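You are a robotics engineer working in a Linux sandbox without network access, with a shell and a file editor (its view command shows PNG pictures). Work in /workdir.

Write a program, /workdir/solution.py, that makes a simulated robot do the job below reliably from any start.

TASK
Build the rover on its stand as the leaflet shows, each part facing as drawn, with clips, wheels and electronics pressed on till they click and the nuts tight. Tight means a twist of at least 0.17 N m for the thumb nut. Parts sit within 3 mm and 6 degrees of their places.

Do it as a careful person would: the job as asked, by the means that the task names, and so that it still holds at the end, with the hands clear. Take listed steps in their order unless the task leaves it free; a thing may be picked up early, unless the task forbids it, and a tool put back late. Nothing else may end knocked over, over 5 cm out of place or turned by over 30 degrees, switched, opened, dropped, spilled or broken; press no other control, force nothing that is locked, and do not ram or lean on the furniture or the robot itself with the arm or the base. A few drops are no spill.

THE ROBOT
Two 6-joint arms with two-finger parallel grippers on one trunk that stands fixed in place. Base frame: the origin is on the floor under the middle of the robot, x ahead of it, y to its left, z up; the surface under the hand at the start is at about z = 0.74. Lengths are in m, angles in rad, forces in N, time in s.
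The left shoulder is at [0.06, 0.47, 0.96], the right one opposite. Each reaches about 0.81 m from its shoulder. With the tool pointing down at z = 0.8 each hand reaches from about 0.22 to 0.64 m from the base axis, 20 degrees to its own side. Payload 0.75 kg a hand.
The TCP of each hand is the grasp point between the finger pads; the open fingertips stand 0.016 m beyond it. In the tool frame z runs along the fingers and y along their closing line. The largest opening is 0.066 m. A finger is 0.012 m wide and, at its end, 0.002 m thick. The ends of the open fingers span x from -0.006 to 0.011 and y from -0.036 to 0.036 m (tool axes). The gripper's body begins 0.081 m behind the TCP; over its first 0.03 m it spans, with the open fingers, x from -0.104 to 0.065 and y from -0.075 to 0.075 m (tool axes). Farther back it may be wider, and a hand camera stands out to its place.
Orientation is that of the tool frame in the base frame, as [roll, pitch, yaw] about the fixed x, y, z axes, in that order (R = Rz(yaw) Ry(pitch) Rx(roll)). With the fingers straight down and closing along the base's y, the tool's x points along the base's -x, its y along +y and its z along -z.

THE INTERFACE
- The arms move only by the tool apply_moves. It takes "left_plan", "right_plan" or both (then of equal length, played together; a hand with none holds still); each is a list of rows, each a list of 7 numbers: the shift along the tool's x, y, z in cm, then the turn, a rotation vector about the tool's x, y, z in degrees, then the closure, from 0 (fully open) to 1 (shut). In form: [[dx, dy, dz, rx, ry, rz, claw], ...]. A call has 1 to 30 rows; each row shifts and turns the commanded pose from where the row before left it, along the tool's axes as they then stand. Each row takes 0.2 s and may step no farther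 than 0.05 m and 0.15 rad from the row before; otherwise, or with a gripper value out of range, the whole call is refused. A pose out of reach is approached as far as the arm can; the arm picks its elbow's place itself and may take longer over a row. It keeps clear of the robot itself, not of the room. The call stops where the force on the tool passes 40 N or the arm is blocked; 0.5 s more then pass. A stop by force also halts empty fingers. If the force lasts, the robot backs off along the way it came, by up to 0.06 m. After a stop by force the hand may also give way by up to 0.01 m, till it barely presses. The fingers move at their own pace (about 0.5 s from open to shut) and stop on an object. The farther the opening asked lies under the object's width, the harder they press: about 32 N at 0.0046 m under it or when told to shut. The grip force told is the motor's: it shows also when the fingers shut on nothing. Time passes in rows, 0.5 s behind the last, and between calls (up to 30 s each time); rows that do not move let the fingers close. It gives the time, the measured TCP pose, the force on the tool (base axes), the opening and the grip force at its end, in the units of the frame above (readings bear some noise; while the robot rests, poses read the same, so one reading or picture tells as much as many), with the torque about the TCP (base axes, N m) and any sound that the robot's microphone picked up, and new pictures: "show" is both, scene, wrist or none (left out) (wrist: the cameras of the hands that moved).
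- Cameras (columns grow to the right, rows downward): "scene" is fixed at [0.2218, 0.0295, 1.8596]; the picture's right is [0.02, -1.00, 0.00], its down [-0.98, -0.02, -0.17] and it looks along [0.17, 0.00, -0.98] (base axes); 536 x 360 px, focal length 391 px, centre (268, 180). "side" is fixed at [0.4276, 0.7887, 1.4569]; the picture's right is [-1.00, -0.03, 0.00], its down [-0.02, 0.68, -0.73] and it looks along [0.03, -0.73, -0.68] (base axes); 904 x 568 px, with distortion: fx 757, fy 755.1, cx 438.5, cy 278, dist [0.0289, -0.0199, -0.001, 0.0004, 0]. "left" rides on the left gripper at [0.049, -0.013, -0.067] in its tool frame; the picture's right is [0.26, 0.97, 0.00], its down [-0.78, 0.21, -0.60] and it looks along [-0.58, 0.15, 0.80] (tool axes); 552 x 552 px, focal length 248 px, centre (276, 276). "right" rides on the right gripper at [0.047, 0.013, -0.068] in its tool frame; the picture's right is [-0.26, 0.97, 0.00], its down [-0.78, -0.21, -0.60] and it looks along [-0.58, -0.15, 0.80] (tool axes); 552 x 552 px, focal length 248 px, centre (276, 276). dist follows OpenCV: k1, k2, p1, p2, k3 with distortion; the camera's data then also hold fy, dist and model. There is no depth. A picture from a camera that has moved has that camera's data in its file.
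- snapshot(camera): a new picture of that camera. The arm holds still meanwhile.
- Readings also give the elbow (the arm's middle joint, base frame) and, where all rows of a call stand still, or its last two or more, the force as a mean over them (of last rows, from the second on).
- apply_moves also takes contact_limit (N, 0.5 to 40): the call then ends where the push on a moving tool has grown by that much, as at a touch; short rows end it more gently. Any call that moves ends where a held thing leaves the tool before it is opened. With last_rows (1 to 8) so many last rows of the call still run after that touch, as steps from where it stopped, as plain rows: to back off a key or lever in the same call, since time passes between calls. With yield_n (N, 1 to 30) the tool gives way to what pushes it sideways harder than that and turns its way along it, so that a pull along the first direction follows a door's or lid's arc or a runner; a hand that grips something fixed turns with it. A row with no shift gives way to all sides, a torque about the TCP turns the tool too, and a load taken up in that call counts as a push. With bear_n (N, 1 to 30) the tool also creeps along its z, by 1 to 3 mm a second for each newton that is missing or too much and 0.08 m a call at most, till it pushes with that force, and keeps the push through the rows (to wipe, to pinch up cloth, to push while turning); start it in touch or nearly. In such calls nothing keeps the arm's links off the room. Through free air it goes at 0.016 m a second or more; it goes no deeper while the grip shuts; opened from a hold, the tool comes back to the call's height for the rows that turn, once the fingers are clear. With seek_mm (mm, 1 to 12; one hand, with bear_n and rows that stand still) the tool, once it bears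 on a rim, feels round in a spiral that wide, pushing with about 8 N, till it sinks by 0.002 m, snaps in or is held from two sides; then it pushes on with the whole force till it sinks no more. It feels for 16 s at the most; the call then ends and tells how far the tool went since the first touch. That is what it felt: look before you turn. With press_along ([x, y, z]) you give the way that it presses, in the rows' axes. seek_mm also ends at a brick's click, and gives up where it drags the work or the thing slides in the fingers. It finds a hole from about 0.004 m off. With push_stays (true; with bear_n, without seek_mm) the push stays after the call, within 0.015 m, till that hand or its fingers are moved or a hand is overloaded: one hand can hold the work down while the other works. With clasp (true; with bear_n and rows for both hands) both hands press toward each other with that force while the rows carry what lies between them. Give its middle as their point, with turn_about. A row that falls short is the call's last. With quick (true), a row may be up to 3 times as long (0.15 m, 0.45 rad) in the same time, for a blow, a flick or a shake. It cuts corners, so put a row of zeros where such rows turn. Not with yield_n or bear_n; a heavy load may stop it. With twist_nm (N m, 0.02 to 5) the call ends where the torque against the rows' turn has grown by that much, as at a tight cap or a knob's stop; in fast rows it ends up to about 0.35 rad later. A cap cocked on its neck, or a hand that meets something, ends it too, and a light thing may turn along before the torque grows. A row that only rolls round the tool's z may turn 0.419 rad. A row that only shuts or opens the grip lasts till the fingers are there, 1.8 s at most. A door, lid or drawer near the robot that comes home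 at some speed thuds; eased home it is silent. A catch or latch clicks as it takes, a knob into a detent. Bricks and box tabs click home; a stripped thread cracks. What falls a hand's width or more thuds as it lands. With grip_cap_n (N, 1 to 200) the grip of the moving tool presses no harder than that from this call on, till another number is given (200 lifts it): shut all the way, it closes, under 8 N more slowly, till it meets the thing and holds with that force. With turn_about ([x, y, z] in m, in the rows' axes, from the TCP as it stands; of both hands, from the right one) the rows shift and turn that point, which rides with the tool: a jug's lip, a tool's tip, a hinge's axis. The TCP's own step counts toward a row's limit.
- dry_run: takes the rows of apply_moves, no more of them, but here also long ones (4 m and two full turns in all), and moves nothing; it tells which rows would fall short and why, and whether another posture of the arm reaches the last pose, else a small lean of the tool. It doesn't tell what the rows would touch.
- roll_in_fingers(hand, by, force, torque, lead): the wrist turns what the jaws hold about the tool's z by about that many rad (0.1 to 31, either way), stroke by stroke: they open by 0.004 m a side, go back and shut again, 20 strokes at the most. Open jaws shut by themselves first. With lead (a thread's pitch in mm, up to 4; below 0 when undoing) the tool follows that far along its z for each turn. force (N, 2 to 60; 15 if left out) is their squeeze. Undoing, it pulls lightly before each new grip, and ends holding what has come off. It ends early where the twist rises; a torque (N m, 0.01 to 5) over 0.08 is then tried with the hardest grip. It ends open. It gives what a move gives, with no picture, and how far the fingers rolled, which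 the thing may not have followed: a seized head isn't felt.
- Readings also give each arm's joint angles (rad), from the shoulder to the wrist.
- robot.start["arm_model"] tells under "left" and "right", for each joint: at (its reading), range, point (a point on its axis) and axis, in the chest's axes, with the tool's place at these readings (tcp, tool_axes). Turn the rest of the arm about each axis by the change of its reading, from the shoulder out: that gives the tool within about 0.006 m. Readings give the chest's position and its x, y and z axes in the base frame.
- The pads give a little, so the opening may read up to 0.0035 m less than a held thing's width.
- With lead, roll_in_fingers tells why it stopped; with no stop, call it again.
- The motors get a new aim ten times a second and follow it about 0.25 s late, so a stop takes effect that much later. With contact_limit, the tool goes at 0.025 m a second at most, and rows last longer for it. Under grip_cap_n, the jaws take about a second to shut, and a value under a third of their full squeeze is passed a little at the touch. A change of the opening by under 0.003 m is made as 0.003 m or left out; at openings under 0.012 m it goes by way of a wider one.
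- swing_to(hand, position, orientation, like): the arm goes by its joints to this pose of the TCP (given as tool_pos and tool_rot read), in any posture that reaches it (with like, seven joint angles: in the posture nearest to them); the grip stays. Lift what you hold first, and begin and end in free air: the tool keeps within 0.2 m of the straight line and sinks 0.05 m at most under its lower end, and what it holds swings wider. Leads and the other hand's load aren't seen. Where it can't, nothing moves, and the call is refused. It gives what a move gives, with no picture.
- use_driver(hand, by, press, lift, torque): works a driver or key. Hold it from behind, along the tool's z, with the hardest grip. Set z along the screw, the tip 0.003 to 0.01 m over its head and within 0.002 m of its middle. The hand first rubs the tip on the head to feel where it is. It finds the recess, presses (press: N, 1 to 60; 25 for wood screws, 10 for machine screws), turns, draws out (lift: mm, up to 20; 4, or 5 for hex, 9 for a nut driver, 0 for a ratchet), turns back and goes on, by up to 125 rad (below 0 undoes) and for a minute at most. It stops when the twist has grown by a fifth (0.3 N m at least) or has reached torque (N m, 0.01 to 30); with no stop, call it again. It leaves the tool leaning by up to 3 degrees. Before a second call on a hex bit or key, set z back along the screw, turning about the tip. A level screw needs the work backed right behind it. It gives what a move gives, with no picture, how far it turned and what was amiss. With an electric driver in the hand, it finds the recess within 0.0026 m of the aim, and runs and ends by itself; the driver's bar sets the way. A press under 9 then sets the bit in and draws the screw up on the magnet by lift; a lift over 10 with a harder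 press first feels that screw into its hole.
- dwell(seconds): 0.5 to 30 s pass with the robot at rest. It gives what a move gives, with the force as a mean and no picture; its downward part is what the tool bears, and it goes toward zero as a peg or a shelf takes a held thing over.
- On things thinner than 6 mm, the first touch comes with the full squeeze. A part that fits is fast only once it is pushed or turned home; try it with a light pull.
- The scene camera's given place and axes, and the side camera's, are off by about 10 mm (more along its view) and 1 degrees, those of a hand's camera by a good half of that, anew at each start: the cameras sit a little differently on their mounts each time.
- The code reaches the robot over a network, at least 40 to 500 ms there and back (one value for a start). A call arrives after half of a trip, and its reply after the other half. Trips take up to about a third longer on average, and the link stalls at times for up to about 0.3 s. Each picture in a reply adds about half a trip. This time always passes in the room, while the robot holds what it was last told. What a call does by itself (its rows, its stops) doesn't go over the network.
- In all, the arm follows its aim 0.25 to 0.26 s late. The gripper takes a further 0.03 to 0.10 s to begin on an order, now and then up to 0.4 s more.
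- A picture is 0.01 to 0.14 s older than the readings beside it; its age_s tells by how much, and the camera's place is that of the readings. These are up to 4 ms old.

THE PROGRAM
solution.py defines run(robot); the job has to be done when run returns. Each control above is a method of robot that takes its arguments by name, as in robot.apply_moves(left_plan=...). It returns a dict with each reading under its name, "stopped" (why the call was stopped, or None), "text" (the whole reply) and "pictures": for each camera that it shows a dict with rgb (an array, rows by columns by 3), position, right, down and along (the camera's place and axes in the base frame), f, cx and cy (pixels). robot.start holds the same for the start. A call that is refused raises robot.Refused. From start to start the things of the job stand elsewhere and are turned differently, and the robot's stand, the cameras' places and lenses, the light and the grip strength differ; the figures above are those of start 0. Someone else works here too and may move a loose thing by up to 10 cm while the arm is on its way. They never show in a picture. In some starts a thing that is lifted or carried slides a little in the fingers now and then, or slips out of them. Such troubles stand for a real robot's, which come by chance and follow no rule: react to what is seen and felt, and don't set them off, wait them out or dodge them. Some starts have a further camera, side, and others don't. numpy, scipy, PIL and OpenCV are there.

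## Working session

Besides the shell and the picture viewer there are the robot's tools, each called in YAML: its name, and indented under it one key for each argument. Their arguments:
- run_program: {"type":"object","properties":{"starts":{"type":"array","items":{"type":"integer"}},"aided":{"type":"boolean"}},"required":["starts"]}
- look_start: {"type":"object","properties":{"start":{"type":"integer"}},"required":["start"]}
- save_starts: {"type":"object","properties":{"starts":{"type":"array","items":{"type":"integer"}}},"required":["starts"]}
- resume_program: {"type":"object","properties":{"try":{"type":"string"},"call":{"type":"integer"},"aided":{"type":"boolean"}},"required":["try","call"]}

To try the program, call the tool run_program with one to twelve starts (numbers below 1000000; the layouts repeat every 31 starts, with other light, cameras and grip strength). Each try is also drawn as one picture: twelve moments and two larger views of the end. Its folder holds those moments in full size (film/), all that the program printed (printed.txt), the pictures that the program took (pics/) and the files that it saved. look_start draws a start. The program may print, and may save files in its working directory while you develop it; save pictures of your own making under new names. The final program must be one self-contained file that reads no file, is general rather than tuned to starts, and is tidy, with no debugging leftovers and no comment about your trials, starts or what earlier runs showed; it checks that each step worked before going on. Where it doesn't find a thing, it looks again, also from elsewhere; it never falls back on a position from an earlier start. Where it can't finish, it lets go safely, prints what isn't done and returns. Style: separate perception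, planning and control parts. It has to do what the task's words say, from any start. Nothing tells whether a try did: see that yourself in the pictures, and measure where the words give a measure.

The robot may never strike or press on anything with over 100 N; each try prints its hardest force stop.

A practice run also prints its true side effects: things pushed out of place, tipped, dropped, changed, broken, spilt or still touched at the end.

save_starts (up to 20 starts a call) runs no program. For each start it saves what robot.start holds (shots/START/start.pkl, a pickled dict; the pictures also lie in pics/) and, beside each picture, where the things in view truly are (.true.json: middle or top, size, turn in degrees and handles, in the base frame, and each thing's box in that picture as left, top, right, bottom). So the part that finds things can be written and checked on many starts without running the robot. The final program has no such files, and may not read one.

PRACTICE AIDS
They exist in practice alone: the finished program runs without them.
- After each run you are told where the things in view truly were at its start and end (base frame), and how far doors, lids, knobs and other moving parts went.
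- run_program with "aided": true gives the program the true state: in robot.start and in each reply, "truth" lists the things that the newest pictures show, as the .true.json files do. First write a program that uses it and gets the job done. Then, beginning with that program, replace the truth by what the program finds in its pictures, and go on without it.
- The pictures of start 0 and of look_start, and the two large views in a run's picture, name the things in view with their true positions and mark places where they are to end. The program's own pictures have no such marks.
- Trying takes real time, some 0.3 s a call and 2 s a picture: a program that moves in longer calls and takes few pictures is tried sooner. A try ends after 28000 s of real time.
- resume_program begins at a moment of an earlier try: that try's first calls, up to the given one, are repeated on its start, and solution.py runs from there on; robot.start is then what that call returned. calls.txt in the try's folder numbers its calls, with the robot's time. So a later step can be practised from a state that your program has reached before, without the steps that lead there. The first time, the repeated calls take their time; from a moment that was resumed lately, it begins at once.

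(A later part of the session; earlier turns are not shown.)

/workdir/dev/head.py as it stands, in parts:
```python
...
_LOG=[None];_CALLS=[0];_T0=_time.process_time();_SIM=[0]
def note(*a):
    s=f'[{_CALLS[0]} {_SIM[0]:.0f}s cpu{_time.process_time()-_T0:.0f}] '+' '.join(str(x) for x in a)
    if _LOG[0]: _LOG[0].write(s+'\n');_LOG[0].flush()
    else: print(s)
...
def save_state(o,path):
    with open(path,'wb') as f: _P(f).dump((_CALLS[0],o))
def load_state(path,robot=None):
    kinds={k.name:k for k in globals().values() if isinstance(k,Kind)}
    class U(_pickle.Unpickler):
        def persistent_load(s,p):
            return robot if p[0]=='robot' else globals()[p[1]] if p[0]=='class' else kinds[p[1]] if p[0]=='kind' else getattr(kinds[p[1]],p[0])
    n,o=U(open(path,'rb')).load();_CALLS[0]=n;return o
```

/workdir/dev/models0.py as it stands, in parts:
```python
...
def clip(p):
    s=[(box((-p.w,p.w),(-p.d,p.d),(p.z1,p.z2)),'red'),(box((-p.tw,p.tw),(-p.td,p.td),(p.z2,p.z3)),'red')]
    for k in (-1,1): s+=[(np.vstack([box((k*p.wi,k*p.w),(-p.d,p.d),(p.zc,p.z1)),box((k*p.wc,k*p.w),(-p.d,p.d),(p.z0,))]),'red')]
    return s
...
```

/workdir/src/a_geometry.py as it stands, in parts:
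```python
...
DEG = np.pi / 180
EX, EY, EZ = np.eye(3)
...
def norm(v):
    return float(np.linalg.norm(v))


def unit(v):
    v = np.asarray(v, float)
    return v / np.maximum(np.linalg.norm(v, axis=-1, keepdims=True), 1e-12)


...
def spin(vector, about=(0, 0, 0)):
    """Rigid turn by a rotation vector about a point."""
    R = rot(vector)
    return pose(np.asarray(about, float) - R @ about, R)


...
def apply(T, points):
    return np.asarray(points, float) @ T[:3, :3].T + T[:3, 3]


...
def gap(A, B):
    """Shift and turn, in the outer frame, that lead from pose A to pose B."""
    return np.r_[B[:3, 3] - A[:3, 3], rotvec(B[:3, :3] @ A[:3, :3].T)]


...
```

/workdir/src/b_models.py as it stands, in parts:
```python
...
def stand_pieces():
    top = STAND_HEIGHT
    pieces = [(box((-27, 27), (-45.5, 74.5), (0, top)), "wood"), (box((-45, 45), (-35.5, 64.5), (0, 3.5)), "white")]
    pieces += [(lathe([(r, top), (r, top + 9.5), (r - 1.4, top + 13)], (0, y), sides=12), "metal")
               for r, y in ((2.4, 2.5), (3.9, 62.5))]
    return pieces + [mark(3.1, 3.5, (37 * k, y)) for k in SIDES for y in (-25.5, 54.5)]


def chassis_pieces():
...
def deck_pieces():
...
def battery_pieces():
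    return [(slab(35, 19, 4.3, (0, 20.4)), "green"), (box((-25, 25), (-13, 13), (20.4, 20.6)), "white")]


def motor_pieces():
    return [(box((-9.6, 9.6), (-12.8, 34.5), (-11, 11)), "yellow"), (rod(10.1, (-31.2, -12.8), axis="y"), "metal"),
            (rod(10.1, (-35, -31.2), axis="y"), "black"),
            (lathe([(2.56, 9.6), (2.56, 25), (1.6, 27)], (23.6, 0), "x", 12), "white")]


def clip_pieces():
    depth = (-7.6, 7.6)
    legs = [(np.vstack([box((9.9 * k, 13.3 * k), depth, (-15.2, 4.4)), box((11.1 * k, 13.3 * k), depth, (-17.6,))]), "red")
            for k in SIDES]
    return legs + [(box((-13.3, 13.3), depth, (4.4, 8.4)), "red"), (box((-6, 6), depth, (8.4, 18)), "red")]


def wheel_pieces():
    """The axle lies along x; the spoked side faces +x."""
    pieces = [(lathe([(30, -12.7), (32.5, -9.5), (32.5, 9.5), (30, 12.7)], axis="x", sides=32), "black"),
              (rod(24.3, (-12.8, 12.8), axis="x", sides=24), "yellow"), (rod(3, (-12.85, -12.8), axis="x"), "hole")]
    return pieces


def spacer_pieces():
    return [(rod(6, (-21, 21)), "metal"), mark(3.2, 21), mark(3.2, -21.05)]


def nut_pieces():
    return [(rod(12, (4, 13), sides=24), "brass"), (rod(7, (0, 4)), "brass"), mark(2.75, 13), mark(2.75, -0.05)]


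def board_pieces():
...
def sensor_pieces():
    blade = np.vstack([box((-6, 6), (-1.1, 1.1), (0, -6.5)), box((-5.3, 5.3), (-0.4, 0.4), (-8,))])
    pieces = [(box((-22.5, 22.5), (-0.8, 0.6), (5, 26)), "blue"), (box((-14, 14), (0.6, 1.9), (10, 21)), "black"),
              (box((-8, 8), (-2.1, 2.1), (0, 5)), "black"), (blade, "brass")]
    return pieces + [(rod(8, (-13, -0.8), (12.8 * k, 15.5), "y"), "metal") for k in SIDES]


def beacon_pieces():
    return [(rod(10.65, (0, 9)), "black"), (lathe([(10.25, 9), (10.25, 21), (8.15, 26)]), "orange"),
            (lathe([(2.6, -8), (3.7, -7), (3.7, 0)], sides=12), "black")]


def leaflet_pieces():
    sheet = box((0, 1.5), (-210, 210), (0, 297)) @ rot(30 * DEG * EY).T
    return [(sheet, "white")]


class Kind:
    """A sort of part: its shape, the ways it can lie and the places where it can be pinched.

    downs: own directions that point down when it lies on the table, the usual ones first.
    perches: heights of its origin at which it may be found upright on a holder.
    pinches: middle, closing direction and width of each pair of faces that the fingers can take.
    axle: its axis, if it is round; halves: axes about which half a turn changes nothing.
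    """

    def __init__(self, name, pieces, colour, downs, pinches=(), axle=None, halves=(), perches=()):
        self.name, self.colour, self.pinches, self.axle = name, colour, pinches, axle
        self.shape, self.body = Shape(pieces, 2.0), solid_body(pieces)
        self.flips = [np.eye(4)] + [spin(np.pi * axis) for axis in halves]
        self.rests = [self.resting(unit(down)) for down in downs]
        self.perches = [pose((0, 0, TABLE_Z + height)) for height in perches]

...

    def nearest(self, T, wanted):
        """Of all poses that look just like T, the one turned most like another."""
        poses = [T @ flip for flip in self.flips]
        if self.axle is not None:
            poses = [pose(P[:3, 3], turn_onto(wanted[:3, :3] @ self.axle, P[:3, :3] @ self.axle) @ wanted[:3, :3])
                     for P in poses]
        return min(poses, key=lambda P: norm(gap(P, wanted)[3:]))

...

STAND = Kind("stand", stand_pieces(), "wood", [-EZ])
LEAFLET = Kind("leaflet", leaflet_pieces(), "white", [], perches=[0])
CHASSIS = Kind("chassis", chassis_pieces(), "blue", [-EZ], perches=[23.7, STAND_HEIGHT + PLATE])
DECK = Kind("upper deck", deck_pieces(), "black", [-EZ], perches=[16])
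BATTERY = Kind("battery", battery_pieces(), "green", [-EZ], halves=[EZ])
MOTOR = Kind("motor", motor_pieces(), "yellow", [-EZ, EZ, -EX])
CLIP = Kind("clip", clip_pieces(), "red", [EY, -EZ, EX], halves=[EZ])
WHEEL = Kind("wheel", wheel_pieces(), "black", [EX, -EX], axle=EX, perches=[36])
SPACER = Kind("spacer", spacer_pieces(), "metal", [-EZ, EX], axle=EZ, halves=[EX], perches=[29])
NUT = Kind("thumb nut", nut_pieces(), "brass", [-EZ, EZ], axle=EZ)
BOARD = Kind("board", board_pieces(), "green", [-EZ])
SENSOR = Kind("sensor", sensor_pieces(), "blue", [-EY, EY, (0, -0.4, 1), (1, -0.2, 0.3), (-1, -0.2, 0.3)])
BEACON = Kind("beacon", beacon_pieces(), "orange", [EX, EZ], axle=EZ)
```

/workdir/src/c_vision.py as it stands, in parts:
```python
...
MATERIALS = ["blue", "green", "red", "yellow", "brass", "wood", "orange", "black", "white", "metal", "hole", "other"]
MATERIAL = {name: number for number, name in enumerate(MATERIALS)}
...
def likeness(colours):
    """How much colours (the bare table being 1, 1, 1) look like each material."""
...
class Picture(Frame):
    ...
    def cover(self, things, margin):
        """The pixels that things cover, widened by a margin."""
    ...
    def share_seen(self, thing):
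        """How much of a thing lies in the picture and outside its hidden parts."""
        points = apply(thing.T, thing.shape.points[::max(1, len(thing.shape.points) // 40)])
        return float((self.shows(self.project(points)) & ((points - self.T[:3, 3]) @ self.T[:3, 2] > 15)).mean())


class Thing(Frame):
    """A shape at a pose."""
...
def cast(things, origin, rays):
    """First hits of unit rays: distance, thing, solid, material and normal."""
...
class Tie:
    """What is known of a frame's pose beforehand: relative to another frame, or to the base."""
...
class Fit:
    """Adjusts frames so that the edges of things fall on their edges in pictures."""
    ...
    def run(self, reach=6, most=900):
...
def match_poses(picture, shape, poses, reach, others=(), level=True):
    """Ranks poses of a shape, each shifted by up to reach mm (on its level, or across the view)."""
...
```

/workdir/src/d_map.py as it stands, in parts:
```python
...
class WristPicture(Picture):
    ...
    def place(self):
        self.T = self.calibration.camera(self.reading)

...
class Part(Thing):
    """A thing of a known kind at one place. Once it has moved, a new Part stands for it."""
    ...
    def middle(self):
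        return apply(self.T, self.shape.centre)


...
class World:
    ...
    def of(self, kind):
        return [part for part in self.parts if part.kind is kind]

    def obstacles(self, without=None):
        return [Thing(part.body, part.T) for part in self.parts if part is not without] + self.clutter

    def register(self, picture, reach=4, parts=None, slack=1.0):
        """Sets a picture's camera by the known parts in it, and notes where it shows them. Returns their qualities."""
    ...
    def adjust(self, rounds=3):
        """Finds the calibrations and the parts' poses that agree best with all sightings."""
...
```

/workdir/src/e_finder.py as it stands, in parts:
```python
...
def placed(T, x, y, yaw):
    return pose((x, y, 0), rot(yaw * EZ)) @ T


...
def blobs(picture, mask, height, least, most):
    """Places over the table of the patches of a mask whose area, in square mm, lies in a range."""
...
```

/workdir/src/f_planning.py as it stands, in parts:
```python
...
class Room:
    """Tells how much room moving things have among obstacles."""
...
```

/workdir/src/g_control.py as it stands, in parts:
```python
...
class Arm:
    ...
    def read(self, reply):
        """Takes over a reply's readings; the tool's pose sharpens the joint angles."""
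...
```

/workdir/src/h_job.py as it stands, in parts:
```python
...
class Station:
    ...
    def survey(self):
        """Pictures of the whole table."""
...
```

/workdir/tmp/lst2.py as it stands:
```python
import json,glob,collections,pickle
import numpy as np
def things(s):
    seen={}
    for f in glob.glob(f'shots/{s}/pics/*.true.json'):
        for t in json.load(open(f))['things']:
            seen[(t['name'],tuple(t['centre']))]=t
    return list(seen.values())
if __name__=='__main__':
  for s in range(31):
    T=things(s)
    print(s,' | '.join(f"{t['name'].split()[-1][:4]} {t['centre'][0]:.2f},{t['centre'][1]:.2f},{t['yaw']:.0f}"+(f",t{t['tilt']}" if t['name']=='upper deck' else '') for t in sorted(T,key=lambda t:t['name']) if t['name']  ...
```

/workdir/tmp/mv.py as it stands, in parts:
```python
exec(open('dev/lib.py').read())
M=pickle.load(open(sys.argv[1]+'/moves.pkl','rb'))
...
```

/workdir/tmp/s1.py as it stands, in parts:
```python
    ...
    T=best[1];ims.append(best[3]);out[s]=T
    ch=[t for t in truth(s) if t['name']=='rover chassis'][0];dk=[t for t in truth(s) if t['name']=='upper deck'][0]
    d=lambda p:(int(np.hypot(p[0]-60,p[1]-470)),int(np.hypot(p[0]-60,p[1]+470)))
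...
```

```bash
cd /workdir; grep -h "stand view" runs/013*/log.txt | awk '{print $6}' | sort | head -5 | tr '\n' ' '; grep -h fingers runs/013*/log.txt | awk '{print $5}' | sort | tr '\n' ' '; grep -l "STOPPED\|Trace" runs/013*/log.txt
cat >> src/e_finder.py <<'E'


class Finder:
    """Finds loose parts in a set of wrist pictures: patches of colour suggest places, models confirm them."""

    def __init__(self, world, pictures):
        self.world, self.pictures = world, pictures
        self.masks = {picture: self.classify(picture) for picture in pictures}

    @staticmethod
    def classify(picture):
        """A bit for each material that a pixel may show; the bit of metal marks all that stands out from around it."""
        colours = picture.levels / picture.SCALE
        likely = likeness(colours) > 0.35
        level = np.clip(colours.min(-1) * 128, 0, 255).astype(np.uint8)
        around = cv2.medianBlur(level, 25).astype(np.float32)
        odd = (np.abs(level - around) > 0.11 * around + 2).astype(np.uint8)
        likely[..., MATERIAL["metal"]] = cv2.morphologyEx(odd, cv2.MORPH_CLOSE, np.ones((5, 5), np.uint8))
        return (likely @ (1 << np.arange(len(MATERIALS)))).astype(np.uint16)

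    def unexplained(self, picture, material):
        free = (picture.hidden | picture.cover(self.world.parts, 2)) == 0
        return free & (self.masks[picture] >> MATERIAL[material] & 1 > 0)

    def seeds(self, kind):
        """Places where several pictures show a patch that could be of this kind, the likeliest first."""
        size = np.sort(kind.shape.high - kind.shape.low)
        least, most = size[0] * size[1] * kind.patch, size[1] * size[2] * 2
        spots = np.vstack([blobs(picture, self.unexplained(picture, colour), kind.patch_height, least, most)
                           for picture in self.pictures for colour in kind.colours])
        radius, seeds = 8 + 0.25 * size[2], []
        while len(spots):
            near = np.linalg.norm(spots[:, None] - spots, axis=-1) < radius
            group = near[near.sum(1).argmax()]
            seeds.append((int(group.sum()), np.median(spots[group], axis=0)))
            spots = spots[~group]
        return seeds

    def best_views(self, part, count):
        """The pictures that show a part largest and least hidden."""
        worth = []
        for picture in self.pictures:
            seen, eye = picture.share_seen(part), picture.T[:3, 3]
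            if seen > 0.3:
                points = apply(part.T, part.shape.points[::len(part.shape.points) // 12])
                hits = cast([other for other in self.world.parts if other is not part], eye, unit(points - eye))[0]
                seen *= (hits > np.linalg.norm(points - eye, axis=1)).mean()
                worth.append((seen ** 2 / norm(part.middle() - eye), picture))
        worth.sort(key=lambda entry: -entry[0])
        return [picture for value, picture in worth[:count] if value > 0.25 * worth[0][0]]

    def examine(self, kind, spot):
        """The quality and the part that best explain a place."""
        views = self.best_views(Part(kind, placed(kind.stances()[0], *spot[:2], 0)), 5)
        poses = [placed(T, *spot[:2], 0) for T in kind.stances()]
        guesses = []
        for picture in views[:2]:
            ranked = match_poses(picture, kind.shape, poses, 8 + 0.22 * kind.shape.radius, self.world.parts)
            for _, T in distinct(kind, ranked, 4):
                part = Part(kind, T)
                fit = Fit([(view, part) for view in views[:3]], [self.tie(part)], self.world.parts).run(5, 130)
                guesses.append((self.rating(fit, part), part.T))
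        results = [(0.0, None)]
        for _, T in distinct(kind, sorted(guesses, key=lambda entry: -entry[0]), 3):
            part = Part(kind, T)
            fit = Fit([(view, part) for view in views], [self.tie(part)], self.world.parts).run(3, 400)
            results.append((self.rating(fit, part), part))
        note("examine", kind.name, spot, len(views), np.array([r[0] for r in results[1:]]))  #D
        return max(results, key=lambda entry: entry[0])

    @staticmethod
    def tie(part):
        if part.kind is DECK:
            return Tie(part, (5, 5, 6), (5 * DEG, 5 * DEG, 0.1))
        return Tie(part, (4, 4, 2 if part.kind is SPACER else 0.7), (0.7 * DEG, 0.7 * DEG, 0.15))

    @staticmethod
    def rating(fit, part):
        quality, length = fit.quality(part)
        return quality * length / (length + 40)

    def find(self, kind, count):
        """Adds up to so many parts of a kind to the map."""
        found, seeds = [], self.seeds(kind)
        for support, spot in seeds[:count + 8]:
            sure = [entry for entry in found if entry[0] > 0.5]
            if len(sure) >= count and support < 0.5 * min(entry[1] for entry in sure):
                break
            if any(norm((part.middle() - spot)[:2]) < 0.6 * kind.shape.radius for _, _, part in sure):
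                continue
            quality, part = self.examine(kind, spot)
            if quality > 0.3:
                found.append((quality, support, part))
        added = []
        for quality, _, part in sorted(found, key=lambda entry: -entry[0]):
            if len(added) < count and Room(self.world.obstacles(clutter=False)).around(Thing(part.body, part.T)) > -3:
                note("found", kind.name, round(quality, 2), part.middle())  #D
                added.append(part)
                self.world.parts.append(part)
        return added

    def tighten(self, parts=None, reach=4):
        """Lets all pictures correct the map and the calibrations."""
        self.world.sightings = [s for s in self.world.sightings if not any(s.reading is p.reading for p in self.pictures)]
        for picture in self.pictures:
            picture.place()
            self.world.register(picture, reach, parts, reach / 3)
        self.world.adjust()
        for picture in self.pictures:
            picture.place()


def distinct(kind, ranked, count):
    """The first few ranked poses that differ from each other."""
    chosen = []
    for score, T in ranked:
        misses = [gap(kind.nearest(T, other), other) for _, other in chosen]
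        if all(norm(miss[:3]) > 4 or norm(miss[3:]) > 25 * DEG for miss in misses):
            chosen.append((score, T))
        if len(chosen) == count:
            break
    return chosen
E
python3 - <<'E'
p='src/b_models.py';s=open(p).read()
s=s.replace('''    def __init__(self, name, pieces, colour, downs, pinches=(), axle=None, halves=(), perches=()):
        self.name, self.colour, self.pinches, self.axle = name, colour, pinches, axle
''','''    def __init__(self, name, pieces, patch, downs, pinches=(), axle=None, halves=(), perches=()):
        self.name, self.pinches, self.axle = name, pinches, axle
        self.colours, self.patch, self.patch_height = patch
''')
s=s.replace('''    downs: own''','''    patch: the colours that give it away, their least share of its smallest face and their height over the table.
    downs: own''')
s=s.replace('''    def nearest(self''','''    def stances(self):
        """The poses, over the base's origin, in which it may be found."""
        poses = []
        for T in self.perches[:1] + self.rests:
            upright = self.axle is not None and abs(T[2, :3] @ self.axle) > 0.9
            count = 1 if upright else int(np.clip(self.shape.radius * 0.7, 18, 60))
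            poses += [spin(2 * np.pi * k / count * EZ) @ T for k in range(count)]
        return poses

    def nearest(self''')
for a,b in {'stand_pieces(), "wood"':'stand_pieces(), (["wood"], 0.5, 35)','leaflet_pieces(), "white"':'leaflet_pieces(), (["white"], 0.5, 100)',
 'chassis_pieces(), "blue"':'chassis_pieces(), (["blue"], 0.5, 25)','deck_pieces(), "black"':'deck_pieces(), (["black"], 0.06, 30)',
 'battery_pieces(), "green"':'battery_pieces(), (["green"], 0.4, 15)','motor_pieces(), "yellow"':'motor_pieces(), (["yellow"], 0.5, 14)',
 'clip_pieces(), "red"':'clip_pieces(), (["red"], 0.3, 9)','wheel_pieces(), "black"':'wheel_pieces(), (["black"], 0.4, 38)',
 'spacer_pieces(), "metal"':'spacer_pieces(), (["metal"], 0.3, 25)','nut_pieces(), "brass"':'nut_pieces(), (["brass", "metal"], 0.3, 9)',
 'board_pieces(), "green"':'board_pieces(), (["green"], 0.8, 3)','sensor_pieces(), "blue"':'sensor_pieces(), (["blue"], 0.2, 12)',
 'beacon_pieces(), "orange"':'beacon_pieces(), (["orange"], 0.25, 12)'}.items(): s=s.replace(a,b)
open(p,'w').write(s)
p='src/d_map.py';s=open(p).read()
s=s.replace('''    def obstacles(self, without=None):
        return [Thing(part.body, part.T) for part in self.parts if part is not without] + self.clutter
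''','''    def obstacles(self, without=None, clutter=True):
        return [Thing(part.body, part.T) for part in self.parts if part is not without] + self.clutter * clutter
''')
open(p,'w').write(s)
E
cat > tmp/t2.py <<'E'
exec(open('dev/lib.py').read())
NAMES={'rover chassis':CHASSIS,'upper deck':DECK,'rover battery':BATTERY,'rover motor':MOTOR,'tall spacer':SPACER,'rover wheel':WHEEL,'motor clip':CLIP,'thumb nut':NUT}
KIT=[(CHASSIS,1),(DECK,1),(WHEEL,2),(BATTERY,1),(MOTOR,2),(BOARD,1),(CLIP,2),(BEACON,1),(SENSOR,1),(NUT,4),(SPACER,4)]
for d in sys.argv[1:]:
    s=int(d.split('start')[1]);_LOG[0]=open(f'tmp/find{s}.txt','w');t=time.time()
    st,pics=load_state(d+'/survey.pkl');W=st.world;F=Finder(W,pics)
    F.tighten(reach=6)
    for k,n in KIT:
        F.find(k,n)
        if k in (CHASSIS,DECK,MOTOR,SENSOR,SPACER): F.tighten(reach=4)
    errs=[];out=''
    for th in truth(s):
        k=NAMES[th['name']];c=np.array(th['centre'])*1000
        e=min([p.middle()-c for p in W.of(k)] or [np.ones(3)*999],key=norm);errs.append(e)
        if norm(e[:2])>3 and k is not MOTOR or norm(e)>10: out+=f' {k.name}{e.round()}'
    print(s,'%.0fs'%(time.time()-t),[k.name for k,n in KIT if len(W.of(k))<n],'med',np.median(errs,0),np.median(np.abs(errs),0),out,flush=True)
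    save_state((st,pics),f'tmp/found{s}.pkl')
E
python3 tmp/t2.py runs/012_start23; cut -c1-110 tmp/find23.txt
```

```text
0.51 0.56 0.59 0.6 0.62 0.52 0.53 0.53 0.53 0.54 0.54 0.54 0.54 0.55 0.55 0.55 0.56 0.56 0.56 0.56 0.58 0.61 0.62 0.62 0.64 23 24s ['thumb nut'] med [ 3.36 -0.47 -0.04] [3.36 0.47 0.13]  chassis[ 4. -0.  0.] upper deck[ 3.  0. -0.] battery[ 3. -0.  0.] spacer[ 3. -1. -0.] spacer[ 3. -0. -0.] spacer[ 4. -0. -0.] wheel[ 3. -0.  0.] wheel[ 4. -1.  0.] clip[ 3. -1. -0.] thumb nut[ 3. -1.  0.] thumb nut[ 3. -1.  0.]
[37 0s cpu2] examine chassis [362.12 153.55 765.  ] 4 [0.59 0.36 0.35]
[37 0s cpu2] found chassis 0.59 [360.64 157.03 784.93]
[37 0s cpu4] examine upper deck [ 266.98 -261.38  770.  ] 5 [0.08 0.07 0.07]
[37 0s cpu5] examine upper deck [ 492.39 -208.73  770.  ] 4 [0.78 0.46]
[37 0s cpu6] examine upper deck [261.3  299.71 770.  ] 2 [0.19 0.2  0.16]
[37 0s cpu7] examine upper deck [ 322.52 -358.7   770.  ] 5 [0.09 0.08 0.07]
[37 0s cpu8] examine upper deck [ 407.68 -485.56  770.  ] 5 [0.06 0.07 0.06]
[37 0s cpu9] examine upper deck [ 244.04 -147.49  770.  ] 3 [0.14 0.14 0.1 ]
[37 0s cpu10] examine upper deck [372.22 223.2  770.  ] 5 [0.1  0.11 0.08]
[37 0s cpu12] examine upper deck [221.74  41.4  770.  ] 4 [0.11 0.1  0.09]
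[37 0s cpu13] examine upper deck [ 532.69 -271.53  770.  ] 5 [0.08 0.08 0.07]
[37 0s cpu13] found upper deck 0.78 [ 467.97 -215.18  767.  ]
[37 0s cpu13] examine wheel [ 270.68 -264.89  778.  ] 5 [0.55 0.53 0.14]
[37 0s cpu14] examine wheel [265.1  288.59 778.  ] 2 [0.56 0.54 0.18]
[37 0s cpu14] found wheel 0.56 [262.59 294.05 776.52]
[37 0s cpu14] found wheel 0.55 [ 270.64 -267.29  776.99]
[37 0s cpu14] examine battery [ 423.42 -528.87  755.  ] 5 [0.19 0.18 0.15]
[37 0s cpu14] examine battery [285.39 -18.59 755.  ] 4 [0.77 0.18 0.14]
[37 0s cpu14] found battery 0.77 [284.39 -18.35 749.84]
[37 0s cpu15] examine motor [252.47  53.78 754.  ] 4 [0.72 0.62 0.48]
[37 0s cpu16] examine motor [ 266.62 -143.44  754.  ] 3 [0.77 0.67 0.56]
[37 0s cpu16] found motor 0.77 [ 254.01 -150.05  751.35]
[37 0s cpu16] found motor 0.72 [241.9   62.09 750.66]
[37 0s cpu17] examine board [ 417.84 -537.84  743.  ] 5 [0.56 0.45 0.23]
[37 0s cpu17] found board 0.56 [ 413.7  -539.48  745.11]
[37 0s cpu17] examine clip [ 239.81 -393.42  749.  ] 5 [0.72 0.44 0.37]
[37 0s cpu18] examine clip [336.92  48.14 749.  ] 5 [0.76 0.46 0.34]
[37 0s cpu18] found clip 0.76 [339.12  47.35 747.66]
[37 0s cpu18] found clip 0.72 [ 238.87 -395.22  747.6 ]
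[37 0s cpu18] examine beacon [ 329.04 -385.91  752.  ] 5 [0.63 0.3  0.27]
[37 0s cpu18] found beacon 0.63 [ 320.51 -382.62  750.52]
[37 0s cpu19] examine sensor [ 534.17 -499.05  752.  ] 4 [0.68 0.6  0.29]
[37 0s cpu19] found sensor 0.68 [ 531.96 -492.84  747.15]
[37 0s cpu20] examine thumb nut [ 388.34 -285.03  749.  ] 5 [0.21 0.16 0.18]
[37 0s cpu20] examine thumb nut [ 460.61 -410.23  749.  ] 5 [0.44 0.23]
[37 0s cpu20] examine thumb nut [ 476.51 -297.7   749.  ] 5 [0.15 0.15 0.12]
[37 0s cpu20] examine thumb nut [330.19 337.61 749.  ] 5 [0.07 0.07 0.05]
[37 0s cpu20] examine thumb nut [ 618.26 -350.95  749.  ] 3 [0.44 0.32]
[37 0s cpu21] examine thumb nut [ 398.81 -425.09  749.  ] 5 [0.23 0.26 0.24]
[37 0s cpu21] examine thumb nut [615.96 251.48 749.  ] 5 [0.06 0.05 0.05]
[37 0s cpu21] examine thumb nut [ 568.04 -436.18  749.  ] 4 [0.35 0.19]
[37 0s cpu21] examine thumb nut [549.71  77.98 749.  ] 5 [0.06 0.06 0.04]
[37 0s cpu21] examine thumb nut [491.3  152.28 749.  ] 5 [0.07 0.06 0.05]
[37 0s cpu21] examine thumb nut [414.72 625.65 749.  ] 5 [0.14 0.14 0.12]
[37 0s cpu21] examine thumb nut [332.86 612.39 749.  ] 5 [0.14 0.12 0.12]
[37 0s cpu21] found thumb nut 0.44 [ 617.28 -351.5   745.58]
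[37 0s cpu21] found thumb nut 0.44 [ 460.29 -411.12  746.14]
[37 0s cpu21] found thumb nut 0.35 [ 571.46 -438.13  746.14]
[37 0s cpu22] examine spacer [ 394.74 -275.24  765.  ] 5 [0.24 0.23 0.22]
[37 0s cpu22] examine spacer [336.69 336.74 765.  ] 5 [0.55 0.19 0.16]
[37 0s cpu22] examine spacer [418.49 309.36 765.  ] 5 [0.24 0.1  0.12]
[37 0s cpu22] examine spacer [551.72  80.59 765.  ] 5 [0.57 0.23 0.27]
[37 0s cpu23] examine spacer [617.11 250.57 765.  ] 5 [0.52 0.19 0.25]
[37 0s cpu23] examine spacer [490.85 152.05 765.  ] 5 [0.57 0.25 0.18]
[37 0s cpu23] examine spacer [ 347.74 -365.22  765.  ] 5 [0.18 0.15 0.09]
[37 0s cpu23] examine spacer [ 394.22 -366.27  765.  ] 5 [0.28 0.23 0.25]
[37 0s cpu24] examine spacer [471.55 274.39 765.  ] 5 [0.17 0.12 0.07]
[37 0s cpu24] examine spacer [469.28 306.04 765.  ] 5 [0.2  0.14 0.12]
[37 0s cpu24] examine spacer [ 476.02 -291.09  765.  ] 5 [0.2  0.2  0.16]
[37 0s cpu24] examine spacer [ 289.7  -294.41  765.  ] 5 [0.24 0.24 0.16]
[37 0s cpu24] found spacer 0.57 [550.73  77.27 760.2 ]
[37 0s cpu24] found spacer 0.57 [490.32 150.11 760.46]
[37 0s cpu24] found spacer 0.55 [334.29 335.4  760.5 ]
[37 0s cpu24] found spacer 0.52 [615.92 248.72 760.71]
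```

```bash
cd /workdir && ls -la . src dev tmp | head -150 && wc -l src/*.py dev/*.py
```

```text
.:
total 120
drwxr-xr-x  9 agent agent  4096 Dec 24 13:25 .
drwxr-xr-x 22 root  root   4096 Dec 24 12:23 ..
-rwxr-xr-x  1 agent agent   262 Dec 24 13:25 build.sh
drwxr-xr-x  2 agent agent  4096 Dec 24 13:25 dev
drwxr-xr-x  2 agent agent  4096 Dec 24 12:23 pics
drwxr-xr-x 24 agent agent  4096 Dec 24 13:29 runs
drwxr-xr-x 33 agent agent  4096 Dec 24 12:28 shots
-rw-r--r--  1 agent agent 75278 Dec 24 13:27 solution.py
drwxr-xr-x  2 agent agent  4096 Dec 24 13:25 src
drwxr-xr-x  3 agent agent  4096 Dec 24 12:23 start0
drwxr-xr-x  2 agent agent  4096 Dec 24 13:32 tmp

dev:
total 128
drwxr-xr-x 2 agent agent 4096 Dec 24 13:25 .
drwxr-xr-x 9 agent agent 4096 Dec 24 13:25 ..
-rw-r--r-- 1 agent agent  272 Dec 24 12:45 cal_left.npy
-rw-r--r-- 1 agent agent  272 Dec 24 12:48 cal_right.npy
-rw-r--r-- 1 agent agent  322 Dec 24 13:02 fingers.pkl
-rw-r--r-- 1 agent agent 1401 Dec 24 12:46 fit_battery.pkl
-rw-r--r-- 1 agent agent 1511 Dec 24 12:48 fit_beacon.pkl
-rw-r--r-- 1 agent agent 1989 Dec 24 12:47 fit_board.pkl
-rw-r--r-- 1 agent agent 4497 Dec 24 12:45 fit_chassis.pkl
-rw-r--r-- 1 agent agent 1516 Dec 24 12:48 fit_clip.pkl
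-rw-r--r-- 1 agent agent 2171 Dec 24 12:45 fit_deck.pkl
-rw-r--r-- 1 agent agent 1553 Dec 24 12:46 fit_motor.pkl
-rw-r--r-- 1 agent agent  723 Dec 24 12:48 fit_nut.pkl
-rw-r--r-- 1 agent agent 2052 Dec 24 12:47 fit_sensor.pkl
-rw-r--r-- 1 agent agent 1722 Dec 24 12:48 fit_stand.pkl
-rw-r--r-- 1 agent agent 1661 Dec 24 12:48 fit_wheel.pkl
-rw-r--r-- 1 agent agent 3371 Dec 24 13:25 head.py
-rw-r--r-- 1 agent agent 1228 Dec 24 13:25 lib.py
-rw-r--r-- 1 agent agent 7280 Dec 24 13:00 models0.py
-rw-r--r-- 1 agent agent 5921 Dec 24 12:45 shapefit.py
-rw-r--r-- 1 agent agent 5144 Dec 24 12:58 stands.pkl
-rw-r--r-- 1 agent agent  305 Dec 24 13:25 t_survey.py
-rw-r--r-- 1 agent agent 1031 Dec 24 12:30 x1.py
-rw-r--r-- 1 agent agent 2265 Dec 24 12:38 x2.py
-rw-r--r-- 1 agent agent  872 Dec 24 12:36 x3.py
-rw-r--r-- 1 agent agent 1352 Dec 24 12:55 x4.py
-rw-r--r-- 1 agent agent 1166 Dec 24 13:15 x5.py
-rw-r--r-- 1 agent agent 3700 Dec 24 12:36 xlib.py

src:
total 100
drwxr-xr-x 2 agent agent  4096 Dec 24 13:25 .
drwxr-xr-x 9 agent agent  4096 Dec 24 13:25 ..
-rw-r--r-- 1 agent agent  7881 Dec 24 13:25 a_geometry.py
-rw-r--r-- 1 agent agent  9276 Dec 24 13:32 b_models.py
-rw-r--r-- 1 agent agent  5405 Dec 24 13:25 b_zrobot.py
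-rw-r--r-- 1 agent agent 19880 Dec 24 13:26 c_vision.py
-rw-r--r-- 1 agent agent  9633 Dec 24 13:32 d_map.py
-rw-r--r-- 1 agent agent  8805 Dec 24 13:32 e_finder.py
-rw-r--r-- 1 agent agent  5755 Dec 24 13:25 f_planning.py
-rw-r--r-- 1 agent agent  8064 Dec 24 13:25 g_control.py
-rw-r--r-- 1 agent agent  3807 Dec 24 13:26 h_job.py

tmp:
total 79076
drwxr-xr-x 2 agent agent     4096 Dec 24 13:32 .
drwxr-xr-x 9 agent agent     4096 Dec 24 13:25 ..
-rw-r--r-- 1 agent agent  2219726 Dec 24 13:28 a.png
-rw-r--r-- 1 agent agent  2594792 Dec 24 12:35 a0.png
-rw-r--r-- 1 agent agent  2912711 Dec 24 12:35 a1.png
-rw-r--r-- 1 agent agent  3177703 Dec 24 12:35 a2.png
-rw-r--r-- 1 agent agent  5002828 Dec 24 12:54 b.png
-rw-r--r-- 1 agent agent      537 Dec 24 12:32 bp.py
-rw-r--r-- 1 agent agent     1014 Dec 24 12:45 f1.py
-rw-r--r-- 1 agent agent     2144 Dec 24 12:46 f2.py
-rw-r--r-- 1 agent agent     1193 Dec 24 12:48 f3.py
-rw-r--r-- 1 agent agent     4386 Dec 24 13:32 find23.txt
-rw-r--r-- 1 agent agent       99 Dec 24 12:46 flt.sh
-rw-r--r-- 1 agent agent 55098377 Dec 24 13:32 found23.pkl
-rw-r--r-- 1 agent agent      431 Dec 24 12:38 fr.py
-rw-r--r-- 1 agent agent      821 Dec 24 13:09 fr2.py
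-rw-r--r-- 1 agent agent      351 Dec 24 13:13 fr3.py
-rw-r--r-- 1 agent agent      346 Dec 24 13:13 fr4.py
-rw-r--r-- 1 agent agent      891 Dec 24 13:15 fr5.py
-rw-r--r-- 1 agent agent      748 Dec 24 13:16 fr6.py
-rw-r--r-- 1 agent agent     1136 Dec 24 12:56 g1.py
-rw-r--r-- 1 agent agent     1384 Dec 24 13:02 g2.py
-rw-r--r-- 1 agent agent      976 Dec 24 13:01 g3.py
-rw-r--r-- 1 agent agent      516 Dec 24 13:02 g4.py
-rw-r--r-- 1 agent agent     1271 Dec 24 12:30 k.py
-rw-r--r-- 1 agent agent      920 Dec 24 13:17 l1.py
-rw-r--r-- 1 agent agent      471 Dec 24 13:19 l2.py
-rw-r--r-- 1 agent agent      960 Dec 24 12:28 lst.py
-rw-r--r-- 1 agent agent      628 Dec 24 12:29 lst2.py
-rw-r--r-- 1 agent agent      448 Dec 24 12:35 mont.py
-rw-r--r-- 1 agent agent      304 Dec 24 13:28 mv.py
-rw-r--r-- 1 agent agent     1200 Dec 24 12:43 rect.py
-rw-r--r-- 1 agent agent     1505 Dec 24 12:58 s1.py
-rw-r--r-- 1 agent agent  2831666 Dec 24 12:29 scenes0.png
-rw-r--r-- 1 agent agent  2927401 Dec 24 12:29 scenes1.png
-rw-r--r-- 1 agent agent  2782638 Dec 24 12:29 scenes2.png
-rw-r--r-- 1 agent agent  1277230 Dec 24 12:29 scenes3.png
-rw-r--r-- 1 agent agent      367 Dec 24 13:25 t1.py
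-rw-r--r-- 1 agent agent     1097 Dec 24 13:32 t2.py
-rw-r--r-- 1 agent agent      589 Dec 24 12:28 tri.py
-rw-r--r-- 1 agent agent      508 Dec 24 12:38 v.py
   206 src/a_geometry.py
   181 src/b_models.py
   111 src/b_zrobot.py
   363 src/c_vision.py
   189 src/d_map.py
   176 src/e_finder.py
   123 src/f_planning.py
   143 src/g_control.py
    76 src/h_job.py
    68 dev/head.py
    22 dev/lib.py
    87 dev/models0.py
   108 dev/shapefit.py
     7 dev/t_survey.py
    22 dev/x1.py
    41 dev/x2.py
    20 dev/x3.py
    28 dev/x4.py
    22 dev/x5.py
    80 dev/xlib.py
  2073 total
```

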